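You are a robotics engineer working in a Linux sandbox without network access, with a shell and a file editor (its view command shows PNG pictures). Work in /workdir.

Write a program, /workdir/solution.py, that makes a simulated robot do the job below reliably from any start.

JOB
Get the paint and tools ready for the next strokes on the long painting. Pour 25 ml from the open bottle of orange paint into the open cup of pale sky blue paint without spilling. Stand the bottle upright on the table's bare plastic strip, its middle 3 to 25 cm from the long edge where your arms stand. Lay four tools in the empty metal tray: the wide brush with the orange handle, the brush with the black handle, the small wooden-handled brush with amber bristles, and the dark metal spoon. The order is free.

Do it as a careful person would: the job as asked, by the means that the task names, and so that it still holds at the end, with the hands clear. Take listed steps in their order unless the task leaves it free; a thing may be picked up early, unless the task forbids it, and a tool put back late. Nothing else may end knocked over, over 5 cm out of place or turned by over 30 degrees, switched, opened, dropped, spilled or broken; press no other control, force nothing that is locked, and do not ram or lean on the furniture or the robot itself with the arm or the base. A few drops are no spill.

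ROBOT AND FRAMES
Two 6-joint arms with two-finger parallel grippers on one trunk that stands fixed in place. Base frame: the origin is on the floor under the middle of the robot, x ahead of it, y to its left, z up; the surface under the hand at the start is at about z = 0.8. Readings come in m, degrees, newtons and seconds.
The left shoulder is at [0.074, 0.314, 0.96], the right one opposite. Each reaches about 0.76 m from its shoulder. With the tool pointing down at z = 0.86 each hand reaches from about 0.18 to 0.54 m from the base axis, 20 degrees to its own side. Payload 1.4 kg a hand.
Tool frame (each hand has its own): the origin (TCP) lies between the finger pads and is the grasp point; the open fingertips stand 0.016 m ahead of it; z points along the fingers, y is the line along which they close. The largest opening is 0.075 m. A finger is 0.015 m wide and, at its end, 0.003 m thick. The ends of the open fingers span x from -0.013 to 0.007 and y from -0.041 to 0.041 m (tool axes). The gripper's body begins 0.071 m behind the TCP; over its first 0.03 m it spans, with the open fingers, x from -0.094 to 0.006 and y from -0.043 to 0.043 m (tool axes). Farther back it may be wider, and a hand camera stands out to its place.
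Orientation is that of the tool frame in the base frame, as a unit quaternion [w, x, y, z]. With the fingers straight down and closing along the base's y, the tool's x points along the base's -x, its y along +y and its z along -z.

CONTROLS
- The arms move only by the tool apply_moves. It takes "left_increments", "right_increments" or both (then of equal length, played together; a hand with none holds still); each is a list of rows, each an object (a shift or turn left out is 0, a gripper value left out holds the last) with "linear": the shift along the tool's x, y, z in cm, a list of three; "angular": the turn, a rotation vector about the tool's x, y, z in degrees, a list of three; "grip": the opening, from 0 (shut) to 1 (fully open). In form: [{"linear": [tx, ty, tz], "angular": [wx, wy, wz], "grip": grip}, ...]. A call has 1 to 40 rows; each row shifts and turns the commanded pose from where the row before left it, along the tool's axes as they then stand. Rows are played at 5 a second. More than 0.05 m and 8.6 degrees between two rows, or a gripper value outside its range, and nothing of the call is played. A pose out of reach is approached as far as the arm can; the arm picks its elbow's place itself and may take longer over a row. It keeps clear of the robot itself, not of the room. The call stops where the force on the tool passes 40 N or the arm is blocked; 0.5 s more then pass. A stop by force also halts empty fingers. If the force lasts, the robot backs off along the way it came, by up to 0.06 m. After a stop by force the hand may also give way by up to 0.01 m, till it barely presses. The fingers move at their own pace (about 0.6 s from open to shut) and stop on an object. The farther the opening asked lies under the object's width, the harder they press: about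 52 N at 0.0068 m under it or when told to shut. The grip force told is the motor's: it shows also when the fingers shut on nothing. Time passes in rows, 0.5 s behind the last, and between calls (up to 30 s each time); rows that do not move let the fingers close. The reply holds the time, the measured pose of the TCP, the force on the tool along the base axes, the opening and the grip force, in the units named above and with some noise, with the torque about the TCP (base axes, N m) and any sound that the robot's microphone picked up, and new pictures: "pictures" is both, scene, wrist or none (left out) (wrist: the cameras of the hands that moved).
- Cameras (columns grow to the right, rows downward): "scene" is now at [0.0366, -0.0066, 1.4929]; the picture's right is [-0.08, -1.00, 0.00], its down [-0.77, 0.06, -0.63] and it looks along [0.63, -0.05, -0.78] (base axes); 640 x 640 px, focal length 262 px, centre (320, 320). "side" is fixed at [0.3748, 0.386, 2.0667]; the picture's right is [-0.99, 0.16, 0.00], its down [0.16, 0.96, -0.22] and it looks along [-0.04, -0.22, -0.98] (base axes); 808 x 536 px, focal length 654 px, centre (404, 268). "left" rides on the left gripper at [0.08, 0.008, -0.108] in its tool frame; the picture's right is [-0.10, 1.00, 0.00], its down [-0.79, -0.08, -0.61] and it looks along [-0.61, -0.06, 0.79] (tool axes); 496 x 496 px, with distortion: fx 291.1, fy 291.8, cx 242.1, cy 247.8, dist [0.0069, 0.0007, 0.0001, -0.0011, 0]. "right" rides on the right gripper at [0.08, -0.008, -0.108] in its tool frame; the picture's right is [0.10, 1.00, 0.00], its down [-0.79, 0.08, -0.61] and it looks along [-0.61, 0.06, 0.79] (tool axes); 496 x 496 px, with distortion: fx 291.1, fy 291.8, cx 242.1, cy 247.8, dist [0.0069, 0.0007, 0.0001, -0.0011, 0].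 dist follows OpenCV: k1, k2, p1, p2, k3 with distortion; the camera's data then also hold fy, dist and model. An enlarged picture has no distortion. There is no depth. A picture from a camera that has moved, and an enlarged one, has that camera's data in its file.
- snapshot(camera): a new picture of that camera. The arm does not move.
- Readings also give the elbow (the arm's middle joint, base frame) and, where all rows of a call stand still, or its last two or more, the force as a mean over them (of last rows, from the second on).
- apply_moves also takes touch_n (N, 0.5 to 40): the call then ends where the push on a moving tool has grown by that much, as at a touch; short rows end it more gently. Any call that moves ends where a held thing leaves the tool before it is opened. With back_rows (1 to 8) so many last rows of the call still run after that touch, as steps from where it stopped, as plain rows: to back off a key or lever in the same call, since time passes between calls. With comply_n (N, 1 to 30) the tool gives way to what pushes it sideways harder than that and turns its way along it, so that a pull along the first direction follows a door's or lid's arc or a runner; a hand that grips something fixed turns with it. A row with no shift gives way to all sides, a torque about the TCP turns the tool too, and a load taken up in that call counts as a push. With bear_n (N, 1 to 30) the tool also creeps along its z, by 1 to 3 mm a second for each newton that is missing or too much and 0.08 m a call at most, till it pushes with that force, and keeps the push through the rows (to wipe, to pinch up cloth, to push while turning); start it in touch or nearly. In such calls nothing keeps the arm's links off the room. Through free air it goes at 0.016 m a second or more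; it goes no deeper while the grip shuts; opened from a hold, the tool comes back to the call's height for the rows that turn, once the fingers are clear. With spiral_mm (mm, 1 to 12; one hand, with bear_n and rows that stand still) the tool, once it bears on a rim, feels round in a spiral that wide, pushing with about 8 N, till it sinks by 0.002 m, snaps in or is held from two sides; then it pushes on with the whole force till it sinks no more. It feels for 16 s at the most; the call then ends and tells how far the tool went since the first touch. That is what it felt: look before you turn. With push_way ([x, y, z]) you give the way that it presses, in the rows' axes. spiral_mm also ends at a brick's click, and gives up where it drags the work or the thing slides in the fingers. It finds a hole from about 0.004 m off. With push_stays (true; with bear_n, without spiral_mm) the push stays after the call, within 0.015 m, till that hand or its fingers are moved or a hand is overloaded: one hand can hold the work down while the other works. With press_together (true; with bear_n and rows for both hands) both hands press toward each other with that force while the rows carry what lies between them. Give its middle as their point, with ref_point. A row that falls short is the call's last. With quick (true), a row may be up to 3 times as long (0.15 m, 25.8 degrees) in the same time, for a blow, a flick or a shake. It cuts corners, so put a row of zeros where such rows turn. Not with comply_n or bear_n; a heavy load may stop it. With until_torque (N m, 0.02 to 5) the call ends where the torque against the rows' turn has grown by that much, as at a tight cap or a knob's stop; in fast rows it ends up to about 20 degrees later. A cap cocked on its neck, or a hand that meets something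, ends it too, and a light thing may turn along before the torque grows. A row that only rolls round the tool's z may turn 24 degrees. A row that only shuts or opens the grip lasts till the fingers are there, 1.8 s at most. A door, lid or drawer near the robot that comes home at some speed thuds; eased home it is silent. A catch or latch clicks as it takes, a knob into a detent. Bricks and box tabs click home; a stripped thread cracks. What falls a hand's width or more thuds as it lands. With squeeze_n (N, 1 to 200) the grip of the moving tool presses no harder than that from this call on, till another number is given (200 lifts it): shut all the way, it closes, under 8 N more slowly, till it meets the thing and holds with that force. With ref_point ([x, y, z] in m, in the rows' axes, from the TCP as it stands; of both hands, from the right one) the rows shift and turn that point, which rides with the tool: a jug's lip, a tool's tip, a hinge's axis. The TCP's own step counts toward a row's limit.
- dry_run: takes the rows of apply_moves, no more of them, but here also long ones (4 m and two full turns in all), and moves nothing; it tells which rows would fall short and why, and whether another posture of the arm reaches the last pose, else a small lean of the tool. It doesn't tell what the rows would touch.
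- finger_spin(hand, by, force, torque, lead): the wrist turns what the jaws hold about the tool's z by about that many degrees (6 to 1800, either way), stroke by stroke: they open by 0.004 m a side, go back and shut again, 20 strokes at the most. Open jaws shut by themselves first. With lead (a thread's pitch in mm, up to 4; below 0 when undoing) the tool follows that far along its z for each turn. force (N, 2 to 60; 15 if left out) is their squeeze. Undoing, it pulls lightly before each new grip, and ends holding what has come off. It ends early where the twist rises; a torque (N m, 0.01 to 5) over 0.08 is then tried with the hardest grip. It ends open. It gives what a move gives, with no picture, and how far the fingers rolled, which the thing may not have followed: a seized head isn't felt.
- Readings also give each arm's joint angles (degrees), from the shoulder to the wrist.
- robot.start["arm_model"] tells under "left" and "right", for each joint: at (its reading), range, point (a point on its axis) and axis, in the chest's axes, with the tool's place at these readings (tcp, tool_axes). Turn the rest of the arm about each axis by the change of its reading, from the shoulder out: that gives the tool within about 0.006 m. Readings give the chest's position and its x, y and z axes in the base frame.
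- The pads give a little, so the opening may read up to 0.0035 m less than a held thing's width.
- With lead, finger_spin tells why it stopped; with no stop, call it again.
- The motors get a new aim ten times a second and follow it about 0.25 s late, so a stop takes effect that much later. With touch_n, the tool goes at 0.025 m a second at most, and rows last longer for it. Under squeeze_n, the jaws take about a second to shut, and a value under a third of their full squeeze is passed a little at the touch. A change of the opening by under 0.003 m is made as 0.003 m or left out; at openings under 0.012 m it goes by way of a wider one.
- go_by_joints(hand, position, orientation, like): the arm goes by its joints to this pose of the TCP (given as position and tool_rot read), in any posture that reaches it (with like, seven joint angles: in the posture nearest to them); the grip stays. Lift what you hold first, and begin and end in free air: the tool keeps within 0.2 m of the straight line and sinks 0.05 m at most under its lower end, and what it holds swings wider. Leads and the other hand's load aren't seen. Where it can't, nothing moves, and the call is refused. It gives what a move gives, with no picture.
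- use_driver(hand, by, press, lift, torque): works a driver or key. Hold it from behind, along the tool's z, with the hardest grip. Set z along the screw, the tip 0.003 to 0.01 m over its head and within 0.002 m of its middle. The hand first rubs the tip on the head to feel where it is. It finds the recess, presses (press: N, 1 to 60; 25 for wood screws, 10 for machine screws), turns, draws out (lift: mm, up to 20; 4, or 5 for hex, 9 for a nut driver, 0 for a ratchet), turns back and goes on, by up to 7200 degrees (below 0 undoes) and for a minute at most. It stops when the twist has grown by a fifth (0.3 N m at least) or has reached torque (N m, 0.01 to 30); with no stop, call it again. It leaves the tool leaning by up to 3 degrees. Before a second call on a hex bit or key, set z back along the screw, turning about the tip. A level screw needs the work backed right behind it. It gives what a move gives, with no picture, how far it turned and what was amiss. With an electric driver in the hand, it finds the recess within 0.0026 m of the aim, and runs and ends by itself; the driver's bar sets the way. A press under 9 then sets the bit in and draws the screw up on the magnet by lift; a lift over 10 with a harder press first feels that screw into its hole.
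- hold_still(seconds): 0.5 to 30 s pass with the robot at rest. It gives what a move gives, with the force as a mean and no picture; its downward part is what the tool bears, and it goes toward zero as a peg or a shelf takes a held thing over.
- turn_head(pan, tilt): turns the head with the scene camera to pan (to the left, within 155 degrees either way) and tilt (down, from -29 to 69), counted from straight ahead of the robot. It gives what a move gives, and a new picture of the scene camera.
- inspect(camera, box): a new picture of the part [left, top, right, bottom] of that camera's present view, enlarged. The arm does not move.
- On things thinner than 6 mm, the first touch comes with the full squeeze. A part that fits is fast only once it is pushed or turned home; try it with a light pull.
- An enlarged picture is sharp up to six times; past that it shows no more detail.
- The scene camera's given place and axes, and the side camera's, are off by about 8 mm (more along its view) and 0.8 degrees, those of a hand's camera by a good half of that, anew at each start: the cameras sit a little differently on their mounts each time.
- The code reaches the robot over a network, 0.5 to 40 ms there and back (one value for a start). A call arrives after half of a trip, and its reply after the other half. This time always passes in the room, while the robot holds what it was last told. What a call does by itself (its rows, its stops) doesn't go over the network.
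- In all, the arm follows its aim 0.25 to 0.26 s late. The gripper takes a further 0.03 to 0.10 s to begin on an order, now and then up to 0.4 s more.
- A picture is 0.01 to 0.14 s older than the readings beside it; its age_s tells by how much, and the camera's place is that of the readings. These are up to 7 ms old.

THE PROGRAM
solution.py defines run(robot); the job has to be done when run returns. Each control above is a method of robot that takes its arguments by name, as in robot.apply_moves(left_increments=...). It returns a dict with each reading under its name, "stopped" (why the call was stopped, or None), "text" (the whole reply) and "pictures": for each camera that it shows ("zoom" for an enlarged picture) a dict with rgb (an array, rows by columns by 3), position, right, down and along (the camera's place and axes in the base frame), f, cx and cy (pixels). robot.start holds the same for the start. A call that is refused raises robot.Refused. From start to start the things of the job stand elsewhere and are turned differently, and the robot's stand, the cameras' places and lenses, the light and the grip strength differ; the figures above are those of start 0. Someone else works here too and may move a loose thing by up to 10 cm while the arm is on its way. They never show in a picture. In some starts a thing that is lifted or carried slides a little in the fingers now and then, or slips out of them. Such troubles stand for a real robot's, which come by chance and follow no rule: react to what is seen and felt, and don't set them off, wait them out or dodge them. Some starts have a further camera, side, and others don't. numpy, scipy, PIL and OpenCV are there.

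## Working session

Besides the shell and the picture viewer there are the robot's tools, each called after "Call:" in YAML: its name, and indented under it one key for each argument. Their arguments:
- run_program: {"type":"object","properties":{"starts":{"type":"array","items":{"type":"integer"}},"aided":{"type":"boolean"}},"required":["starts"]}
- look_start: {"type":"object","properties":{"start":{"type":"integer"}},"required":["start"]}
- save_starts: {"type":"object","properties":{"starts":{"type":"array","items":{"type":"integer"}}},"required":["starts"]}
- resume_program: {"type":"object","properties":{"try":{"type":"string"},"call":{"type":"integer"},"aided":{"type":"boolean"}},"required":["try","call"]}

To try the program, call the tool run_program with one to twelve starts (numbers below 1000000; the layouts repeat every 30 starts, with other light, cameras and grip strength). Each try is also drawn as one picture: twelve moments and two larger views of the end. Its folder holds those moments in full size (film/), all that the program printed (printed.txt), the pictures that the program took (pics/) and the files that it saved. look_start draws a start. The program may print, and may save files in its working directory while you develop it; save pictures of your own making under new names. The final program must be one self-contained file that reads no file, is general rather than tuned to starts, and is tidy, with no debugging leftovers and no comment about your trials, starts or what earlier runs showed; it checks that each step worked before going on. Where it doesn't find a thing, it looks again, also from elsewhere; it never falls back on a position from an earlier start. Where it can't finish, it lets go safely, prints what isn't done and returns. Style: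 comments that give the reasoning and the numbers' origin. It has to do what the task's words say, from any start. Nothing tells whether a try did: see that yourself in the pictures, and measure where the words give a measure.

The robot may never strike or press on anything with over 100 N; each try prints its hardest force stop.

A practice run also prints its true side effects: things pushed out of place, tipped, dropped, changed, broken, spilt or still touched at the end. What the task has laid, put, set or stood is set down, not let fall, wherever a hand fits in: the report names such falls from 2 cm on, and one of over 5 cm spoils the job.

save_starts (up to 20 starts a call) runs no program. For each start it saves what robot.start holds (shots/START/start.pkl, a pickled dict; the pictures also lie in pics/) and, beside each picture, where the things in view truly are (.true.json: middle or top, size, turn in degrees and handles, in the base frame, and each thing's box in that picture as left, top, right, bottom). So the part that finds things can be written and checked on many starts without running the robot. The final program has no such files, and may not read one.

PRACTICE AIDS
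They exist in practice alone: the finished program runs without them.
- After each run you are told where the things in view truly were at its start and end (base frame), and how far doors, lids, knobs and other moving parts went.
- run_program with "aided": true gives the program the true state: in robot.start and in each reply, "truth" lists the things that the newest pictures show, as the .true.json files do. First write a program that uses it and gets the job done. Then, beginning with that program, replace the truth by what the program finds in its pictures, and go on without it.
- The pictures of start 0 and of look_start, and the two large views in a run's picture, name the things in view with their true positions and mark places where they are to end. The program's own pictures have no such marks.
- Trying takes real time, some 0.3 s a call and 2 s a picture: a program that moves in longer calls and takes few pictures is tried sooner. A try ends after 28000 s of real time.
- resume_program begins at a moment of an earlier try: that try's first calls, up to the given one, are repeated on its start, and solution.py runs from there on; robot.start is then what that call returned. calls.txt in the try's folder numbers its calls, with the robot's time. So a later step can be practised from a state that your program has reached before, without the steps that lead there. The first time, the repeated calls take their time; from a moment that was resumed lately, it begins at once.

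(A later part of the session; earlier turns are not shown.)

```bash
cd /workdir; cut -c1-420 runs/021_start1/notes.txt; grep -E "pour|bottle|stand|zero|search|line_up|tray " runs/021_start14/notes.txt | cut -c1-500
```

```text
  11.9 #8 locate tray.69 bo.91 wi.92 bl.89 sm.86 sp.83 cup.80 unseen () cap None
  11.9 #8 NEXT wide brush (1 -0.036 0 10 0) [0.422 0.17  0.058] TRUE [0.421, 0.165, 0.809] y0.0 t2
  22.2 #10   spot ([0.426 0.161 1.376] 0.918)
  23.6 #12   spot ([0.425 0.164 1.815] 0.894)
  36.5 #27   taken 0.024 [ 2.932 -6.853  0.   ] TRUE [0.416, 0.166, 0.852] y0.0 t6
  40.1 #30   tray [-0.018 -0.001  1.   ] 0.748
  44.4 #36 locate tray.90 bl.91 sm.87 sp.84 unseen () cap [0.398 0.552]
  51.7 #39   tray [-0.017 -0.     0.   ] 0.748
  56.0 #45 locate tray.90 bl.91 sm.87 sp.83 unseen () cap [0.398 0.552]
  64.1 #49   tray [-0.017 -0.     0.   ] 0.734
  67.7 #54 locate tray.90 bl.91 sm.87 sp.83 unseen () cap [0.398 0.552]
  67.7 #54   !! carry the tray has moved
  85.8 #71   put TRUE [0.43, 0.164, 0.809] y-2.0 t2
  89.8 #75 locate tray.90 bo.91 wi.93 bl.91 sm.87 sp.86 cup.81 unseen () cap [0.398 0.552]
  89.8 #75 NEXT small brush (-1 -0.008 180 10 0) [   0.379   -0.31  -167.7  ] TRUE [0.377, -0.305, 0.804] y-168.0 t1
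 100.3 #77   spot ([   0.371   -0.303 -170.085] 0.730)
 101.6 #79   spot ([   0.372   -0.303 -170.735] 0.716)
 115.2 #95   taken 0.018 [-7.508  6.576  0.   ] TRUE [0.372, -0.303, 0.857] y-167.0 t2
 119.2 #98   tray [-0.     0.014  0.5  ] 0.697
 123.4 #103 locate tray.90 wi.93 bl.91 sp.86 unseen () cap [0.398 0.552]
 133.1 #108   tray [-0.     0.013  0.   ] 0.692
 137.3 #113 locate tray.90 wi.93 bl.91 sp.86 unseen () cap [0.398 0.552]
 144.7 #115   tray [-0.     0.014  0.   ] 0.703
 150.4 #122 locate tray.90 wi.93 bl.91 sp.86 unseen () cap [0.398 0.552]
 150.4 #122   !! carry the tray has moved
 169.7 #141   put TRUE [0.377, -0.303, 0.804] y-165.0 t1
 172.9 #145 locate tray.90 bo.91 wi.93 bl.91 sm.87 sp.86 cup.80 unseen () cap [0.398 0.552]
 172.9 #145 NEXT spoon (1 -0.012 180 30 0) [   0.359    0.294 -172.129] TRUE [0.355, 0.287, 0.803] y8.0 t4
 183.6 #148   spot ([   0.366    0.288 -170.384] 0.850)
 184.9 #150   spot ([   0.363    0.286 -170.54 ] 0.840)
 197.3 #165   taken 0.009 [ 3.785 -7.976  0.   ] TRUE [0.35, 0.285, 0.855] y7.0 t6
 203.2 #168   tray [-0.017 -0.001 -0.5  ] 0.606
 210.7 #175 locate tray.90 wi.93 bl.90 sm.87 unseen () cap [0.398 0.552]
 220.8 #178   tray [-0.017 -0.001 -0.5  ] 0.614
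 228.3 #185 locate tray.90 wi.93 bl.91 sm.87 unseen () cap [0.398 0.552]
 238.1 #188   tray [-0.017 -0.001 -0.5  ] 0.606
 244.1 #193 locate tray.90 wi.93 bl.91 sm.87 unseen () cap [0.398 0.552]
 244.1 #193   !! carry the tray has moved
 261.3 #209   put TRUE [0.363, 0.287, 0.803] y6.0 t4
 264.5 #213 locate tray.90 bo.91 wi.93 bl.91 sm.87 sp.86 cup.80 unseen () cap [0.398 0.552]
 264.5 #213 NEXT bottle  [0.453 0.394] TRUE [0.45, 0.386, 0.879] y-46.0 t0
 276.5 #220   bottle [-2.217 -1.651  6.413] 0.941 TRUE [0.45, 0.386, 0.879] y-46.0 t0
 279.3 #223   bottle [-1.271 -3.177  1.388] 0.935 TRUE [0.45, 0.386, 0.879] y-46.0 t0
 286.7 #230   taken 0.057 69 [-3.487 -4.828  7.801]
 292.4 #234   cup [-0.003  0.419] 0.783 TRUE [0.52, 0.26, 0.847] y-90.0 t0
 292.4 #234   bottle [4.727 7.43  8.7  ] 0.801 TRUE [0.51, 0.323, 0.97] y-108.0 t39
 292.4 #234   line_up 40 True [ -7.884 -10.809   0.296]
 301.6 #238   search 0.746
 301.6 #240   zero True [ 3.605  1.811 -0.835 -0.006] 63.800
 305.7 #245   cup [0.11  0.169] 0.789 TRUE [0.52, 0.26, 0.847] y-90.0 t0
 305.7 #245   bottle [-3.578  0.652 -2.595] 0.766 TRUE [0.505, 0.325, 0.949] y-114.0 t51
 305.7 #245   line_up 52 True [ -5.977 -14.61   -0.596]
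 349.4 #353   pour 54.0:-2.7 55.5:-2.7 57.0:-2.7 58.5:-2.3 60.0:-2.3 61.5:-2.7 63.0:-2.5 64.5:-1.5 66.0:-1.9 66.6:-1.7 67.2:-1.9 67.8:-1.9 68.4:-1.5 69.0:-1.5 69.6:-1.9 70.2:-1.7 70.8:-1.5 71.4:-1.5 72.0:-1.5 72.6:-1.5 73.2:-1.7 73.8:-1.5 74.4:-1.5 75.0:-3.0 75.6:-3.0 76.2:-3.0 76.8:-3.0 77.4:-3.0 78.0:-3.0 78.6:-3.0 79.2:-2.7 79.8:-3.0 80.4:-2.7 81.0:-3.0 81.6:-2.7 82.2:-1.5 82.8:-0.8 83.4:1.1 84.0:3.1 84.3:5.0 84.3
 352.4 #358   pour 67.9:25.8 67.9:26.2 67.9:26.2
 360.4 #360   stand 0.252 ([0.35  0.445] -13.459) 0.986
 386.1 #380   stood TRUE [0.36, 0.441, 0.879] y-51.0 t0
 389.8 #384 locate tray.90 bo.88 wi.93 bl.91 sm.87 sp.86 unseen () cap [0.398 0.552]
 389.8 #384 NEXT black brush (1 -0.012 0 20 0) [ 0.426  0.089 -0.057] TRUE [0.421, 0.086, 0.81] y0.0 t4
 401.9 #388   spot ([0.43  0.08  1.683] 0.920)
 405.4 #393   spot ([0.432 0.08  1.486] 0.905)
 418.8 #409   taken 0.021 [ 5.725 -8.697  0.   ] TRUE [0.414, 0.086, 0.863] y-1.0 t6
 422.2 #412   tray [-0.005 -0.     0.   ] 0.597
 422.2 #412   over [ 0.398 -0.09   1.   ] 0 0.021 TRUE [0.394, -0.09, 0.856] y-1.0 t5
 432.9 #425   put TRUE [0.395, -0.092, 0.814] y-1.0 t8
 440.0 #429 locate tray.90 bo.88 wi.93 bl.90 sm.87 sp.86 unseen () cap [0.398 0.552]
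 440.0 #429 NEXT wide brush (1 -0.036 0 20 0) [ 0.434  0.169 -2.186] TRUE [0.43, 0.164, 0.809] y-2.0 t2
 451.2 #432   spot ([ 0.437  0.161 -0.778] 0.919)
 453.3 #435   spot ([ 0.435  0.16  -0.709] 0.888)
 464.8 #448   taken 0.024 [ 1.36 -8.28  0.  ] TRUE [0.424, 0.164, 0.852] y-4.0 t2
 468.5 #451   tray [-0.016 -0.     0.   ] 0.677
 473.8 #458 locate tray.91 bl.90 sm.87 sp.84 unseen () cap [0.398 0.552]
 482.7 #462   tray [-0.007 -0.     0.   ] 0.679
 482.7 #462   over [ 0.41 -0.04  1.  ] 0 0.024 TRUE [0.412, -0.041, 0.853] y-1.0 t2
 493.4 #475   put TRUE [0.414, -0.044, 0.813] y-1.0 t3
 500.1 #479 locate tray.91 bo.88 wi.87 bl.89 sm.87 sp.86 unseen () cap [0.398 0.552]
 500.1 #479 NEXT small brush (-1 -0.008 180 10 0) [   0.379   -0.308 -164.753] TRUE [0.377, -0.303, 0.804] y-165.0 t1
 509.5 #481   spot ([   0.369   -0.302 -167.167] 0.732)
 510.8 #483   spot ([   0.371   -0.301 -167.795] 0.687)
 525.3 #500   taken 0.018 [-7.636  6.44   0.   ] TRUE [0.37, -0.3, 0.862] y-164.0 t4
 529.2 #503   tray [-0.001  0.001 -0.5  ] 0.724
 529.2 #503   over [  0.377  -0.128 181.   ] 0 0.018 TRUE [0.373, -0.121, 0.857] y-176.0 t4
 540.8 #517   put TRUE [0.373, -0.121, 0.808] y-176.0 t4
 545.2 #521 locate tray.91 bo.88 wi.86 bl.88 sm.72 sp.86 unseen () cap [0.398 0.552]
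 545.2 #521 NEXT spoon (1 -0.012 180 20 0) [   0.366    0.295 -174.439] TRUE [0.363, 0.287, 0.803] y6.0 t4
 554.1 #523   spot ([   0.371    0.288 -172.666] 0.820)
 556.1 #526   spot ([   0.368    0.287 -172.782] 0.822)
 570.1 #543   taken 0.009 [ 2.077 -7.495  0.   ] TRUE [0.356, 0.287, 0.86] y4.0 t5
 576.2 #546   tray [0. 0. 0.] 0.755
 576.2 #546   over [  0.39  -0.   181.  ] 0 0.009 TRUE [0.384, -0.002, 0.85] y-2.0 t4
 587.5 #560   put TRUE [0.385, -0.001, 0.807] y-2.0 t4
 593.8 #564 locate tray.90 bo.88 wi.86 bl.88 sm.73 sp.81 unseen () cap [0.398 0.552]
 593.8 #564 NEXT None  None 
 593.8 #564 END 
  44.6 #31   tray [-0. -0.  1.] 0.691
  92.4 #74   tray [-0.    -0.001  0.   ] 0.772
 139.7 #121   tray [-0.   0.   0.5] 0.820
 188.2 #164   tray [0.001 0.    0.   ] 0.598
 206.5 #183 NEXT bottle  [0.507 0.386] TRUE [0.505, 0.387, 0.879] y9.0 t0
 218.0 #189   bottle [-5.371  4.247 -9.076] 0.947 TRUE [0.505, 0.387, 0.879] y9.0 t0
 220.7 #192   bottle [ 2.632 -0.493  0.182] 0.932 TRUE [0.505, 0.387, 0.879] y9.0 t0
 236.3 #201   bottle [-17.305  14.856  -6.963] 0.908 TRUE [0.513, 0.297, 0.939] y-58.0 t39
 236.3 #201   line_up 40 True [ 14.237 -12.14   -2.768]
 244.6 #205   search 0.841
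 244.6 #207   zero True [ 1.739  2.609 -0.813  0.   ] 62.400
 246.3 #209   bottle [-0.932  2.283  0.311] 0.894 TRUE [0.528, 0.291, 0.934] y-52.0 t50
 246.3 #209   line_up 52 True [ 14.733 -14.992  -3.769]
 290.8 #324   pour 54.0:-2.6 55.5:-2.3 57.0:-2.3 58.5:-2.6 60.0:-2.3 61.5:-2.6 63.0:-2.3 64.5:-2.3 66.0:-2.6 66.6:-2.3 67.2:-1.9 67.8:-3.8 68.4:-1.9 69.0:-1.9 69.6:-1.9 70.2:-2.3 70.8:-2.3 71.4:-1.9 72.0:-1.9 72.6:-1.9 73.2:-2.3 73.8:-1.9 74.4:-1.9 75.0:-1.9 75.6:-1.9 76.2:-4.5 76.8:-2.3 77.4:-2.3 78.0:-2.3 78.6:-2.3 79.2:-1.9 79.8:-1.9 80.4:-2.3 81.0:-2.3 81.6:-2.3 82.2:-1.9 82.8:-1.9 83.4:-4.1 84.0:-3.8 84.6:-1.9 85.2:-1.1 85.8:0.4 86.4:4.6 86.5:6.9 86.0:9.9 85.5:11.9 85.1:13.0 84.9:15.3 84.8:
 293.8 #329   pour 70.6:26.7 70.6:26.7 70.6:26.7
 301.2 #331   stand 0.260 ([0.413 0.045] -35.828) 0.992
```

View /workdir/runs/021_start1/film.png

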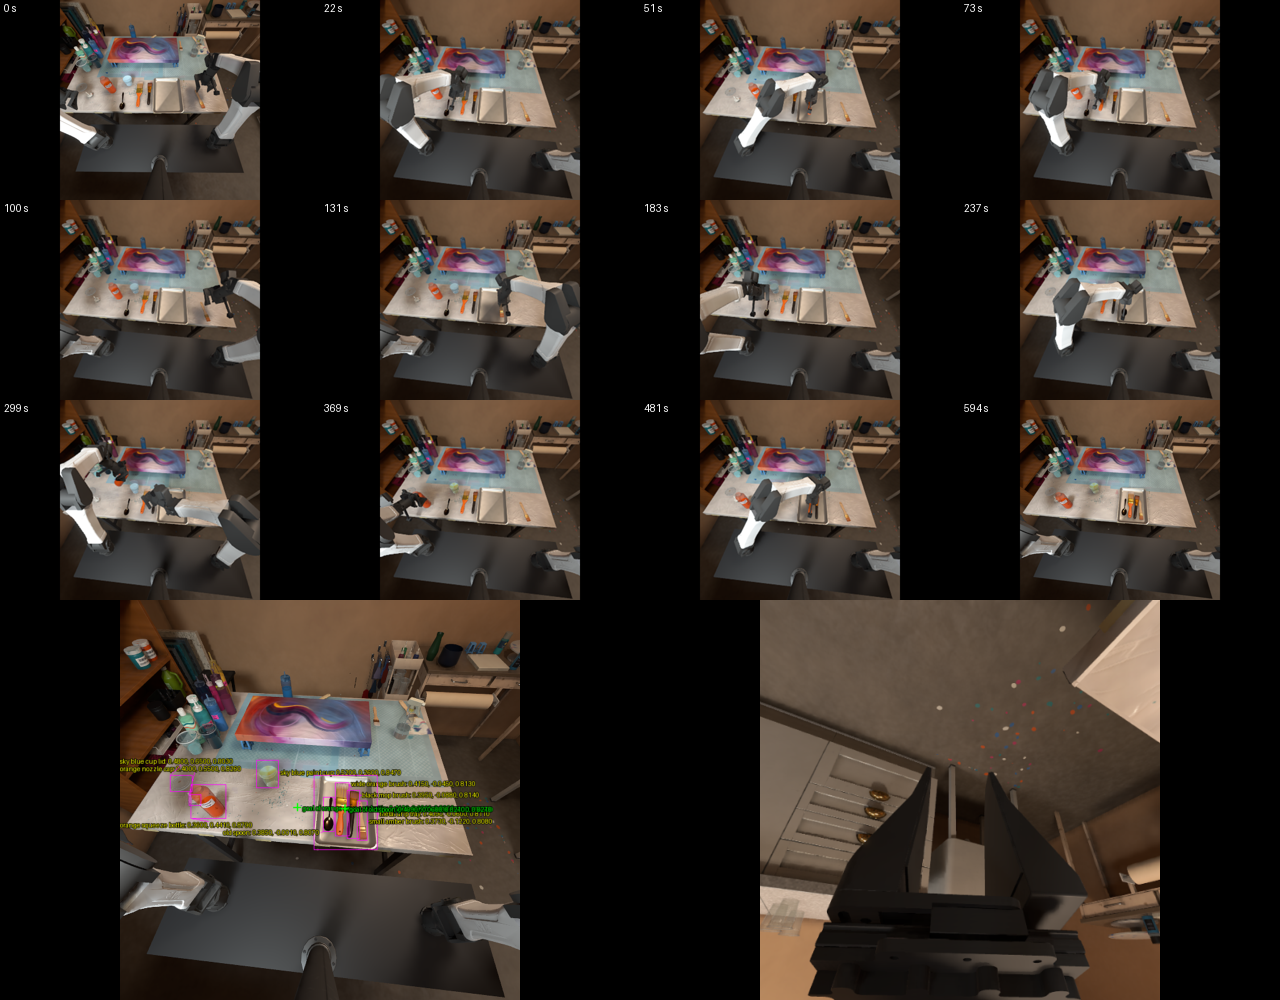

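```bash
cd /workdir && ls && wc -l src/*.py && cat build && cat src/a_geom.py src/b_hand.py
```

```text
build
dev
m1.png
mont.py
pics
py
runs
shots
solution.py
src
start0
tab.py
  108 src/a_geom.py
   82 src/b_hand.py
   90 src/c_view.py
  234 src/d_things.py
  102 src/dd_gauge.py
  270 src/e_plan.py
  139 src/f_bench.py
  104 src/g_tools.py
  194 src/h_bottle.py
   54 src/i_run.py
 1377 total
#!/bin/bash
cd /workdir; cat src/*.py dev/log.py dev/$1.py > solution.py; python3 -c "import solution"
"""Pours 25 ml of orange paint into the sky blue cup, stands the bottle on the strip and lays four tools in the tray.

The head camera finds the things by their shapes and colours; a hand's own camera then guides that
hand to what it takes.  The left hand pours while the right hand's camera reads the level in the
cup.  After each step the table is looked over again, and what is still undone is planned anew.
"""
import itertools
import math
from collections import Counter, namedtuple

import cv2
import numpy as np
from scipy.optimize import least_squares, minimize
from scipy.spatial.transform import Rotation

# ---------------------------------------------------------------- geometry
TABLE = 0.8                         # height of the table top (task text)
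UP = np.array([0.0, 0.0, 1.0])


def rot(axis, deg):
    axis = np.asarray(axis, float)
    return Rotation.from_rotvec(axis / np.linalg.norm(axis) * math.radians(deg)).as_matrix()


def turn_of(R):
    """Rotation vector of R in degrees."""
    return np.degrees(Rotation.from_matrix(R).as_rotvec())


def turned(vector):
    return Rotation.from_rotvec(np.radians(vector)).as_matrix()


def heading(deg):
    return np.array([math.cos(math.radians(deg)), math.sin(math.radians(deg)), 0.0])


def bearing(v):
    return math.degrees(math.atan2(v[1], v[0]))


def wrap(deg, period=360):
    return (deg + period / 2) % period - period / 2


def at(xy, z):
    return np.array([xy[0], xy[1], z])


def tool_axes(yaw, lean):
    """Fingers closing level; lean 0 points down, lean 90 points along the heading yaw."""
    c, s, e = math.cos(math.radians(lean)), math.sin(math.radians(lean)), heading(yaw)
    return np.column_stack([-c * e - s * UP, heading(yaw + 90), s * e - c * UP])


# ---------------------------------------------------------------- the arm
# Link lengths and ranges are those of robot.start["arm_model"].  Joints here:
# swing, shoulder, elbow (0 = stretched), wrist pitch, wrist swing, roll.
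UPPER, FORE, WRIST, SHOULDER = 0.264, 0.2523, 0.074, 0.02
OPEN = 0.075                        # the fingers' largest opening
WRIST_TO_TCP = np.array([0.0437, 0.0, 0.1666])
LOW = np.array([-148, -88, 0, -74.2, -88, -118])
HIGH = np.array([148, 118, 154, 101.7, 88, 118])      # the elbow bends on to 161, but then the arm meets the trunk


def arm_base(side):
    return np.array([0.06, 0.3 * side, 0.96])


def joints_for(p, R, side):
    """Joint angles that give the TCP pose (p, R), or None if it is too far."""
    d = p - R @ WRIST_TO_TCP - arm_base(side)
    swing = bearing(d)
    e, n, z = heading(swing), heading(swing + 90), R[:, 2]
    pitch = math.atan2(-z[2], z @ e)
    x0 = -e * math.sin(pitch) - UP * math.cos(pitch)
    y0 = n * math.sqrt(max(0.0, 1 - (z @ n) ** 2)) - (e * math.cos(pitch) - UP * math.sin(pitch)) * (z @ n)
    r, h = d @ e - SHOULDER - WRIST * math.cos(pitch), d[2] + WRIST * math.sin(pitch)
    far = math.hypot(r, h)
    if not 0.05 < far < UPPER + FORE:
        return None
    shoulder = math.pi / 2 - math.atan2(h, r) - math.acos((UPPER**2 + far**2 - FORE**2) / (2 * UPPER * far))
    elbow = math.pi - math.acos((UPPER**2 + FORE**2 - far**2) / (2 * UPPER * FORE))
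    rest = [shoulder, elbow, pitch + math.pi / 2 - shoulder - elbow,
            math.asin(max(-1.0, min(1.0, z @ n))), math.atan2(R[:, 0] @ y0, R[:, 0] @ x0)]
    return np.array([swing, *np.degrees(rest)])


def pose_for(q, side):
    """The TCP pose at the joint angles q."""
    e, n = heading(q[0]), heading(q[0] + 90)
    shoulder, elbow, wrist, out, roll = np.radians(q[1:])
    pitch = shoulder + elbow + wrist - math.pi / 2
    a = e * math.cos(pitch) - UP * math.sin(pitch)
    z, y0 = a * math.cos(out) + n * math.sin(out), n * math.cos(out) - a * math.sin(out)
    x0 = -e * math.sin(pitch) - UP * math.cos(pitch)
    c, s = math.cos(roll), math.sin(roll)
    R = np.column_stack([x0 * c + y0 * s, y0 * c - x0 * s, z])
    r = SHOULDER + UPPER * math.sin(shoulder) + FORE * math.sin(shoulder + elbow)
    h = UPPER * math.cos(shoulder) + FORE * math.cos(shoulder + elbow)
    return arm_base(side) + r * e + h * UP + WRIST * a + R @ WRIST_TO_TCP, R


def slack(p, R, side):
    """Degrees between the nearest joint and its stop; negative where out of reach."""
    q = joints_for(p, R, side)
    return -99.0 if q is None else float(min((q - LOW).min(), (HIGH - q).min()))


class Setback(Exception):
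    """A step didn't work out; the job looks again and goes on from what it sees."""


class Hand:
    """One arm.  Its soft joints sag, so each goal is sent with a bias that the readings teach."""

    def __init__(self, robot, name):
        self.robot, self.name, self.side = robot, name, 1 if name == "left" else -1
        self.read(robot.start)
        self.goal = self.sent = (self.p, self.R)
        self.bias, self.bias_turn = np.zeros(3), np.zeros(3)
        self.way_out = None                   # the pose to go straight back to, while it works close to a thing

    def read(self, reply):
        w, x, y, z = reply[self.name + "_tool_rot"]
        self.p, self.R = np.array(reply[self.name + "_position"]), Rotation.from_quat([x, y, z, w]).as_matrix()
        self.width, self.time = reply[self.name + "_grip_width"], reply["time"]

    def play(self, goals, opening=None, **options):
        """One row for each goal.  A stop by force, a thing that slips out or a pose out of reach is a Setback."""
        for first in range(0, len(goals), 40):
            rows = []
            for self.goal in goals[first:first + 40]:
                p, R = self.goal[0] + self.bias, turned(self.bias_turn) @ self.goal[1]
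                rows.append({"linear": (100 * self.sent[1].T @ (p - self.sent[0])).tolist(),
                             "angular": turn_of(self.sent[1].T @ R).tolist()})
                if opening is not None:
                    rows[-1]["grip"] = float(np.clip(opening / OPEN, 0, 1))
                self.sent = (p, R)
            reply = self.robot.apply_moves(**{self.name + "_increments": rows}, **options)
            self.read(reply)
            stopped = reply["stopped"] or next((key for key in reply if "out of reach" in key), None)
            if stopped:                       # the robot now counts from where the tool stands
                self.goal = self.sent = (self.p, self.R)
                self.bias, self.bias_turn = np.zeros(3), np.zeros(3)
                raise Setback(f"{self.name} hand: {stopped}")

    def move(self, p, R=None, step=0.02, turn=5.0, **options):
        """Straight to a pose, at step metres and turn degrees a row at the most."""
        p0, R0 = self.goal
        spin = np.zeros(3) if R is None else turn_of(R @ R0.T)
        n = max(1, math.ceil(np.linalg.norm(p - p0) / step), math.ceil(np.linalg.norm(spin) / turn))
        self.play([(p0 + (p - p0) * k / n, turned(spin * k / n) @ R0) for k in range(1, n + 1)], **options)

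    def settle(self, within=0.002):
        """Works off what the readings show of sag and friction."""
        for _ in range(3):
            off, off_turn = self.goal[0] - self.p, turn_of(self.goal[1] @ self.R.T)
            if np.linalg.norm(off) < within and np.linalg.norm(off_turn) < 1.5:
                break
            self.bias = self.bias + 0.85 * np.clip(off, -0.025, 0.025)
            self.bias_turn = self.bias_turn + 0.6 * np.clip(off_turn, -6, 6)
            self.play([self.goal])

    def grip(self, opening, **options):
        self.play([self.goal], opening=opening, **options)

    def touch_down(self, lowest):
        """Down in small steps until the readings stop following: the force reading is too rough to feel a touch.

        The arm gives about 0.55 N for each mm that it is held back, so this presses with some 4 N.
        """
        self.move(self.goal[0] - 0.01 * UP)          # takes up the joints' friction
        least = self.p[2] - self.goal[0][2]
        while self.goal[0][2] > lowest:
            if self.p[2] - self.goal[0][2] < least + 0.002:
                self.bias = self.bias + 0.5 * at(self.goal[0] - self.p, 0)
            self.move(self.goal[0] - 0.004 * UP)
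            lag = self.p[2] - self.goal[0][2]
            least = min(least + 0.0003, lag)
            if lag > least + 0.006:
                return
        if self.p[2] < lowest + 0.015:               # otherwise it has been in touch from the first step
            raise Setback(f"the {self.name} hand didn't meet the table")

    def back_out(self):
        pose, self.way_out = self.way_out, None
        if pose is not None:
            self.move(*pose, step=0.012)
```

```bash
cd /workdir && cat src/c_view.py src/d_things.py
```

```text
# ---------------------------------------------------------------- pictures
def tones(rgb):
    """Log brightness, red over green and green over blue: light and colour cast only add to them."""
    mix = np.array([[0.25, 1.5, 0.0], [0.25, -1.5, 1.5], [0.25, 0.0, -1.5]], np.float32)
    return np.log(np.asarray(rgb, np.float32) + 15) @ mix


def read_at(image, u):
    """The image at the pixels u (any shape, last axis column and row), and which of them lie in it."""
    flat = np.asarray(u, np.float32).reshape(-1, 2)
    padded = np.pad(flat, ((0, -len(flat) % 1024), (0, 0))).reshape(-1, 1024, 2)
    values = cv2.remap(image, padded, None, cv2.INTER_LINEAR, borderMode=cv2.BORDER_REPLICATE)
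    values = values.reshape(-1, *image.shape[2:])[:len(flat)].reshape(*np.shape(u)[:-1], *image.shape[2:])
    return values, ((u >= 0) & (u <= np.array(image.shape[1::-1]) - 1)).all(-1)


def corners(low, high):
    return np.array([[x, y, z] for x in (low[0], high[0]) for y in (low[1], high[1]) for z in (low[2], high[2])])


def grid(*axes):
    return np.stack(np.meshgrid(*axes, indexing="ij"), -1)


def climb(score, start, steps):
    """The local maximum of score near start, and its height."""
    start = np.asarray(start, float)
    simplex = np.vstack([np.zeros(len(start)), np.eye(len(start))])
    best = minimize(lambda x: -score(start + x * steps), simplex[0], method="Nelder-Mead",
                    options={"initial_simplex": simplex, "xatol": 0.02, "fatol": 1e-4, "maxfev": 500})
    return start + best.x * steps, -float(best.fun)


class View:
    """A picture with its camera.  The hand lenses distort by under a pixel, which is left out."""

    def __init__(self, picture):
        self.rgb = np.ascontiguousarray(picture["rgb"])
        self.eye = np.array(picture["position"], float)
        self.axes = np.array([picture["right"], picture["down"], picture["along"]], float)
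        self.f, self.centre = float(picture["f"]), np.array([picture["cx"], picture["cy"]], float)
        self.tones = cv2.GaussianBlur(tones(self.rgb), (0, 0), 0.8)
        self.free = np.ones(self.rgb.shape[:2], np.float32)

    def pixel(self, points):
        d = (np.asarray(points) - self.eye) @ self.axes.T
        return self.centre + self.f * d[..., :2] / np.maximum(d[..., 2:], 1e-3)

    def hide(self, points, margin=12):
        """Leave out the part of the picture that a convex body covers."""
        hull = cv2.convexHull(np.clip(self.pixel(points), -2000, 2000).astype(np.int32))
        cv2.fillConvexPoly(self.free, hull, 0)
        cv2.polylines(self.free, [hull], True, 0, 2 * margin)

    def read(self, points):
        """The tones seen at these points, and a weight that is 0 where they are out of sight."""
        u = self.pixel(points)
        values, inside = read_at(self.tones, u)
        return values, inside * read_at(self.free, u)[0]

    def box(self, points):
        """The part of the picture that holds these points."""
        u, (h, w) = self.pixel(points), self.rgb.shape[:2]
        low, high = np.clip(u.min(0), 0, [w - 24, h - 24]), np.clip(u.max(0), 24, [w, h])
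        return [int(v) for v in (*low, *np.maximum(high, low + 24))]


class Mosaic:
    """Several enlarged parts of one camera's view, read like one picture."""

    def __init__(self, views):
        self.views, self.eye = views, views[0].eye

    def read(self, points):
        values, seen = np.zeros(points.shape, np.float32), np.zeros(points.shape[:-1], np.float32)
        for view in self.views:
            todo = seen == 0
            if todo.any():
                values[todo], seen[todo] = view.read(points[todo])
        return values, seen


def from_above(view, z):
    """The tones on a level plane, rows along XS and columns along YS; unseen cells get the usual tone."""
    fine = [np.repeat(axis, 2) + np.tile([-CELL / 4, CELL / 4], len(axis)) for axis in (XS, YS)]
    values, seen = view.read(grid(*fine, [z])[:, :, 0])
    values[seen < 1] = np.median(values[seen == 1], axis=0)
    return cv2.resize(cv2.GaussianBlur(values, (0, 0), 0.7), (len(YS), len(XS)), interpolation=cv2.INTER_AREA)


# ---------------------------------------------------------------- the things
# All sizes and colours were measured in enlarged pictures.
CELL = 0.004
XS, YS = np.arange(0.17, 0.70, CELL), np.arange(-0.62, 0.66, CELL)      # where the arms can work
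STRIP_RGB = (175, 153, 137)


class Tool:
    """A flat thing.  Its axis runs from its middle to its head; the arguments are in mm.

    outline: (place, half width); parts: (where it ends, colour); levels: height of its outline at
    tail and head; holds: places to take it, first a slim one near its centre of weight; lane: its
    place across the tray, such that the gaps between the four come out even.
    """

    def __init__(self, outline, parts, height, levels, holds, lane):
        self.along, self.half = np.array(outline).T / 1000
        self.ends, self.colours = np.array([p[0] for p in parts]) / 1000, tones([p[1] for p in parts])
        self.height, self.holds, self.lane = height / 1000, np.array(holds) / 1000, lane / 1000
        points = grid(np.arange(-0.13, 0.13, 0.003), np.arange(-0.036, 0.0361, 0.0015)).reshape(-1, 2)
        look, counts = self.paint(points, 0.002)
        level = np.interp(points[counts, 0], self.along[[0, -1]], np.array(levels) / 1000)
        self.points, self.look = np.column_stack([points[counts], level]), look[counts]
        steps = np.linspace(self.along[0] + 0.006, self.along[-1] - 0.012, 14)
        self.beads = np.column_stack([steps, np.interp(steps, self.along, self.half)])

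    def width(self, along):
        return 2 * np.interp(along, self.along, self.half)

    def paint(self, points, soft):
        """How it differs from the strip at these points of its own frame, and which lie within 9 mm of it."""
        a, b = points[..., 0], np.abs(points[..., 1])
        out = np.maximum(b - np.interp(a, self.along, self.half), np.abs(a) - self.along[-1])
        colour = self.colours[np.minimum(np.searchsorted(self.ends, a), len(self.ends) - 1)] - tones(STRIP_RGB)
        return colour * np.clip(0.5 - out / soft, 0, 1)[..., None].astype(np.float32), out < 0.009


TOOLS = {
    "wide brush": Tool([(-118, 4), (-112, 10), (-100, 13), (-80, 13), (-35, 9), (-25, 11), (3, 23), (118, 25)],
                       [(3, (225, 95, 25)), (46, (135, 105, 30)), (92, (180, 130, 65)), (118, (185, 160, 140))],
                       height=18, levels=(9, 9), holds=(-36, -60, 22), lane=21),
    "black brush": Tool([(-104, 4), (-96, 9.5), (5, 9.7), (65, 17), (104, 18)],
                        [(5, (45, 35, 30)), (65, (160, 95, 20)), (104, (135, 75, 40))],
                        height=21, levels=(12, 6), holds=(-12, -38, 18), lane=-30),
    "small brush": Tool([(-82, 4), (-75, 9), (-55, 10.3), (-10, 8), (30, 13), (82, 14)],
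                        [(30, (208, 160, 115)), (55, (170, 128, 75)), (82, (170, 90, 50))],
                        height=8, levels=(4, 4), holds=(-8, -35, 20), lane=-66),
    "spoon": Tool([(-77, 2), (-62, 6.3), (-10, 3.5), (17, 2.8), (24, 12), (35, 18), (50, 19), (66, 14), (77, 4)],
                  [(17, (35, 25, 18)), (77, (50, 36, 24))],
                  height=11, levels=(1, 11), holds=(-12, -36, 6), lane=62),
}


def placed(points, pose):
    """Points (along, across, up) of a thing on the table in the base frame; pose: one or many (x, y, yaw)."""
    pose = np.asarray(pose, float)[..., None, :]
    c, s, (a, b, up) = np.cos(np.radians(pose[..., 2])), np.sin(np.radians(pose[..., 2])), np.asarray(points).T
    x, y = pose[..., 0] + c * a - s * b, pose[..., 1] + s * a + c * b
    return np.stack([x, y, np.zeros_like(x) + TABLE + up], -1)


def likeness(view, tool, pose, scale=1.0, every=1):
    """1 where the picture shows the tool's pattern at its usual contrast, less where little of it is in sight."""
    values, seen = view.read(placed(tool.points[::every] * scale, pose))
    w = (seen / (seen.sum(-1, keepdims=True) + 1e-6))[..., None]
    a, b = (x - (w * x).sum(-2, keepdims=True) for x in (values, tool.look[::every]))
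    agree = 2 * (w * a * b).sum((-1, -2)) / ((w * (a * a + b * b)).sum((-1, -2)) + 1e-4)
    return agree * np.minimum(1, seen.mean(-1) / 0.4)


def peaks(scores, count, apart):
    """Indices of the highest places of a map of scores."""
    scores = scores.copy()
    for _ in range(count):
        i, j = np.unravel_index(scores.argmax(), scores.shape)
        scores[max(0, i - apart):i + apart + 1, max(0, j - apart):j + apart + 1] = -np.inf
        yield i, j


def rough_places(table, paint, reach, yaws):
    """The three best (x, y, yaw) of a flat pattern: likeness() at every cell at once, by correlation."""
    layers, squares = cv2.split(table), (table**2).sum(-1)
    offsets, scores = grid(*[np.arange(-round(reach / CELL), round(reach / CELL) + 1) * CELL] * 2), []
    for yaw in yaws:
        look, counts = paint(offsets @ rot(UP, yaw)[:2, :2], 0.007)
        look, w = (look - look[counts].mean(0)) * counts[..., None], counts.astype(np.float32)
        spread = cv2.filter2D(squares, -1, w) - (cv2.filter2D(table, -1, w)**2).sum(-1) / w.sum()
        common = sum(cv2.filter2D(layer, -1, part) for layer, part in zip(layers, cv2.split(look)))
        scores.append(2 * common / (spread + (look**2).sum()))
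    which = np.argmax(scores, 0)
    return [np.array([XS[i], YS[j], yaws[which[i, j]]]) for i, j in peaks(np.max(scores, 0), 3, 8)]


def find_tool(view, table, tool, last):
    """Likely places, each as (pose, likeness); one of them is near last, where it was last known."""
    fits = [climb(lambda x: likeness(view, tool, x), guess, np.array([0.003, 0.003, 3]))
            for guess in rough_places(table, tool.paint, 0.13, np.arange(-180, 180, 7.5))]
    return fits if last is None else fits + [spot_tool(view, tool, last, 0.02)]


def spot_tool(view, tool, guess, reach, along=0.0):
    """The tool within reach metres of guess, and its likeness.

    A hand's height is some mm off, so the scale is fitted too; the pose is right at the place along.
    """
    shifts = np.linspace(-reach, reach, 2 * round(reach / 0.005) + 1)
    near = guess + grid(shifts, shifts, np.arange(-12, 13, 4)).reshape(-1, 3)
    start = near[likeness(view, tool, near, every=11).argmax()]
    fit, score = climb(lambda x: likeness(view, tool, x[:3], x[3], every=2) - (x[3] - 1)**2, (*start, 1),
                       np.array([0.003, 0.003, 2, 0.03]))
    return np.array([*(fit[:2] + (fit[3] - 1) * along * heading(fit[2])[:2]), fit[2]]), score


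TRAY_RIM, TRAY_FLOOR, TRAY_HEIGHT = np.array([0.1525, 0.1075]), np.array([0.133, 0.088]), 0.022


def paint_tray(points, soft):
    """The tray's walls are a darker band between its floor and the table."""
    out = (np.abs(points) - TRAY_RIM).max(-1)
    band = np.clip(0.5 + (0.008 - np.abs(out + 0.009)) / soft, 0, 1)
    return (band[..., None] * [-0.25, 0, 0]).astype(np.float32), (out > -0.034) & (out < 0.012)


def fit_tray(view, guess, reach=0.036):
    """The pose near guess at which most of the rim, a thin bright line, shows, and how much (0 to 1).

    The camera's error makes the tray look up to 7 % too large or small, so opposite sides are
    searched for separately and then paired.
    """
    shifts, best = np.arange(-reach, reach, 0.001), (guess, 0.0)
    apart = np.abs(shifts[:, None] - shifts)
    for yaw in guess[2] + np.arange(-8, 8.1, 0.5):
        middle, score = at(guess, TABLE + TRAY_HEIGHT), 0.0
        for axis in (0, 1):
            out, along = heading(yaw + 90 * axis), heading(yaw + 90 * axis + 90)
            a, b = grid(shifts, np.linspace(-0.7, 0.7, 20) * TRAY_RIM[1 - axis]).transpose(2, 0, 1)[..., None]
            shown = []
            for side in (-1, 1):
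                bright = view.read(at(guess, middle[2]) + (a + side * (TRAY_RIM[axis] - 0.002)) * out + b * along)[0][..., 0]
                ridge = bright - np.maximum(np.roll(bright, 4, 0), np.roll(bright, -4, 0))
                ridge[:4] = ridge[-4:] = 0
                shown.append(np.tanh(ridge.clip(0) / 0.08).mean(1))
            pairs = (shown[0][:, None] + shown[1]) * (apart < 0.14 * TRAY_RIM[axis])
            i, j = next(peaks(pairs, 1, 0))
            middle, score = middle + out * (shifts[i] + shifts[j]) / 2, score + pairs[i, j] / 4
        if score > best[1]:
            best = np.array([*middle[:2], yaw]), score
    return best


def find_tray(view, last):
    guesses = rough_places(from_above(view, TABLE + 0.015), paint_tray, 0.2, np.arange(-90, 90, 5.0))
    return [fit_tray(view, guess) for guess in guesses + ([] if last is None else [last])]


class Round:
    """An upright round thing.  body: (height, radius) at the foot and top of its part of one colour,
    in mm; sign: the mix of tones that is about 1 higher on that part than beside it."""

    def __init__(self, body, sign, hue, leeway, radius, height):
        self.body, self.sign, self.hue, self.leeway = np.array(body) / 1000, np.array(sign), hue, leeway
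        self.radius, self.height = radius / 1000, height / 1000

    def likeness(self, view, foot, gap, axis=UP, strip=None):
        """Contrast along its outline, both flanks and the near half of its foot; foot: one or many places."""
        (z0, r0), (z1, r1) = self.body
        t, arc = np.linspace(0.1, 1, 7), np.radians(np.linspace(-75, 75, 7))
        foot = np.asarray(foot)[..., None, :]
        toward = (view.eye - foot) @ (np.eye(3) - np.outer(axis, axis))
        far = np.linalg.norm(toward, axis=-1, keepdims=True)
        angle = np.concatenate([t * 0 + 1, t * 0 - 1, arc * 2 / np.pi])[:, None] * np.arccos(np.minimum(r0 / far, 1))
        t = np.concatenate([t, t, arc * 0])[:, None]
        out = (toward * np.cos(angle) + np.cross(axis, toward) * np.sin(angle)) / far
        edge = foot + out * (r0 + t * (r1 - r0)) + (z0 + t * (z1 - z0)) * axis
        ray = (edge - view.eye) / np.linalg.norm(edge - view.eye, axis=-1, keepdims=True)
        out -= ray * (out * ray).sum(-1, keepdims=True)
        out *= gap / np.linalg.norm(out, axis=-1, keepdims=True)
        (inner, seen), (outer, also) = view.read(edge - out), view.read(edge + out)
        score = np.tanh((inner - outer) @ self.sign)
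        if strip is not None:             # tells it from other things of its shape
            core = view.read(foot + t[:4] * z1 * axis)[0]
            off = np.median(np.linalg.norm((core - strip)[..., 1:] - self.hue, axis=-1), axis=-1, keepdims=True)
            score = score * np.clip(2 - off / self.leeway, 0, 1)
        return (score * seen * also).sum(-1) / np.maximum((seen * also).sum(-1), 0.6 * len(t))

    def fit(self, view, xy, strip=None):
        for gap in (0.004, 0.001):
            xy, _ = climb(lambda x: self.likeness(view, at(x, TABLE), gap), xy, np.full(2, gap))
        return xy, float(self.likeness(view, at(xy, TABLE), 0.003, strip=strip))

    def find(self, view, strip):
        scores = self.likeness(view, grid(XS, YS, [TABLE])[:, :, 0], 0.004, strip=strip)
        return [self.fit(view, (XS[i], YS[j]), strip) for i, j in peaks(scores, 3, 8)]

    def spot(self, view, foot, axis, spans):
        """Its foot, axis and likeness in one picture; spans: three shifts within which to search.

        Only the axis' lean across the picture is fitted: its lean in depth hardly shows.
        """
        line, spans = foot - view.eye, np.asarray(spans)
        lengths = np.linalg.norm(spans, axis=1)
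        near = grid(*[np.linspace(-1, 1, 2 * math.ceil(length / 0.004) + 1) for length in lengths]).reshape(-1, 3)
        x = (*near[self.likeness(view, foot + near @ spans, 0.004, axis).argmax()], 0)
        for gap in (0.003, 0.001):
            x, _ = climb(lambda x: self.likeness(view, foot + x[:3] @ spans, gap, rot(line, x[3]) @ axis)
                         - 0.02 * (x[:3] @ x[:3] + (x[3] / 6)**2), x, np.array([*(gap / lengths), 2]))
        foot, axis = foot + x[:3] @ spans, rot(line, x[3]) @ axis
        return foot, axis, float(self.likeness(view, foot, 0.003, axis))


BOTTLE = Round([(2, 29), (60, 29.5)], (0, 2.0, 0), hue=(1.05, 0.74), leeway=0.3, radius=30, height=158)
CUP = Round([(2, 24.5), (60, 33)], (7, -1.5, -3), hue=(-0.39, -0.25), leeway=0.08, radius=40, height=94)


def find_edge(table):
    """The x of the table's near edge, where the dark floor ends and the bright strip begins."""
    bright = np.median(table[:, np.abs(YS - 0.08) < 0.35, 0], axis=1)
    rise = bright[3:] - bright[:-3]
    return XS[rise[XS[:-3] < 0.42].argmax()] + 1.5 * CELL


def find_cap(view, strip):
    """Likely places of the bottle's nozzle cap: a white 40 mm disc, brighter than nearly all around it."""
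    level = from_above(view, TABLE + 0.022)
    bright, steps = np.ascontiguousarray(level[..., 0]), []
    for angle in range(0, 360, 24):
        inner, outer = (cv2.warpAffine(bright, np.column_stack([np.eye(2), heading(angle)[:2] * r / CELL]),
                                       bright.shape[::-1], borderMode=cv2.BORDER_REPLICATE) for r in (0.014, 0.025))
        steps.append(inner - outer)
    white = np.linalg.norm((level - strip)[..., 1:] - (-0.11, -0.09), axis=-1) < 0.08
    scores = np.percentile(steps, 25, axis=0) * white
    return [np.array([XS[i], YS[j]]) for i, j in peaks(scores, 4, 8) if scores[i, j] > 0.06]
```

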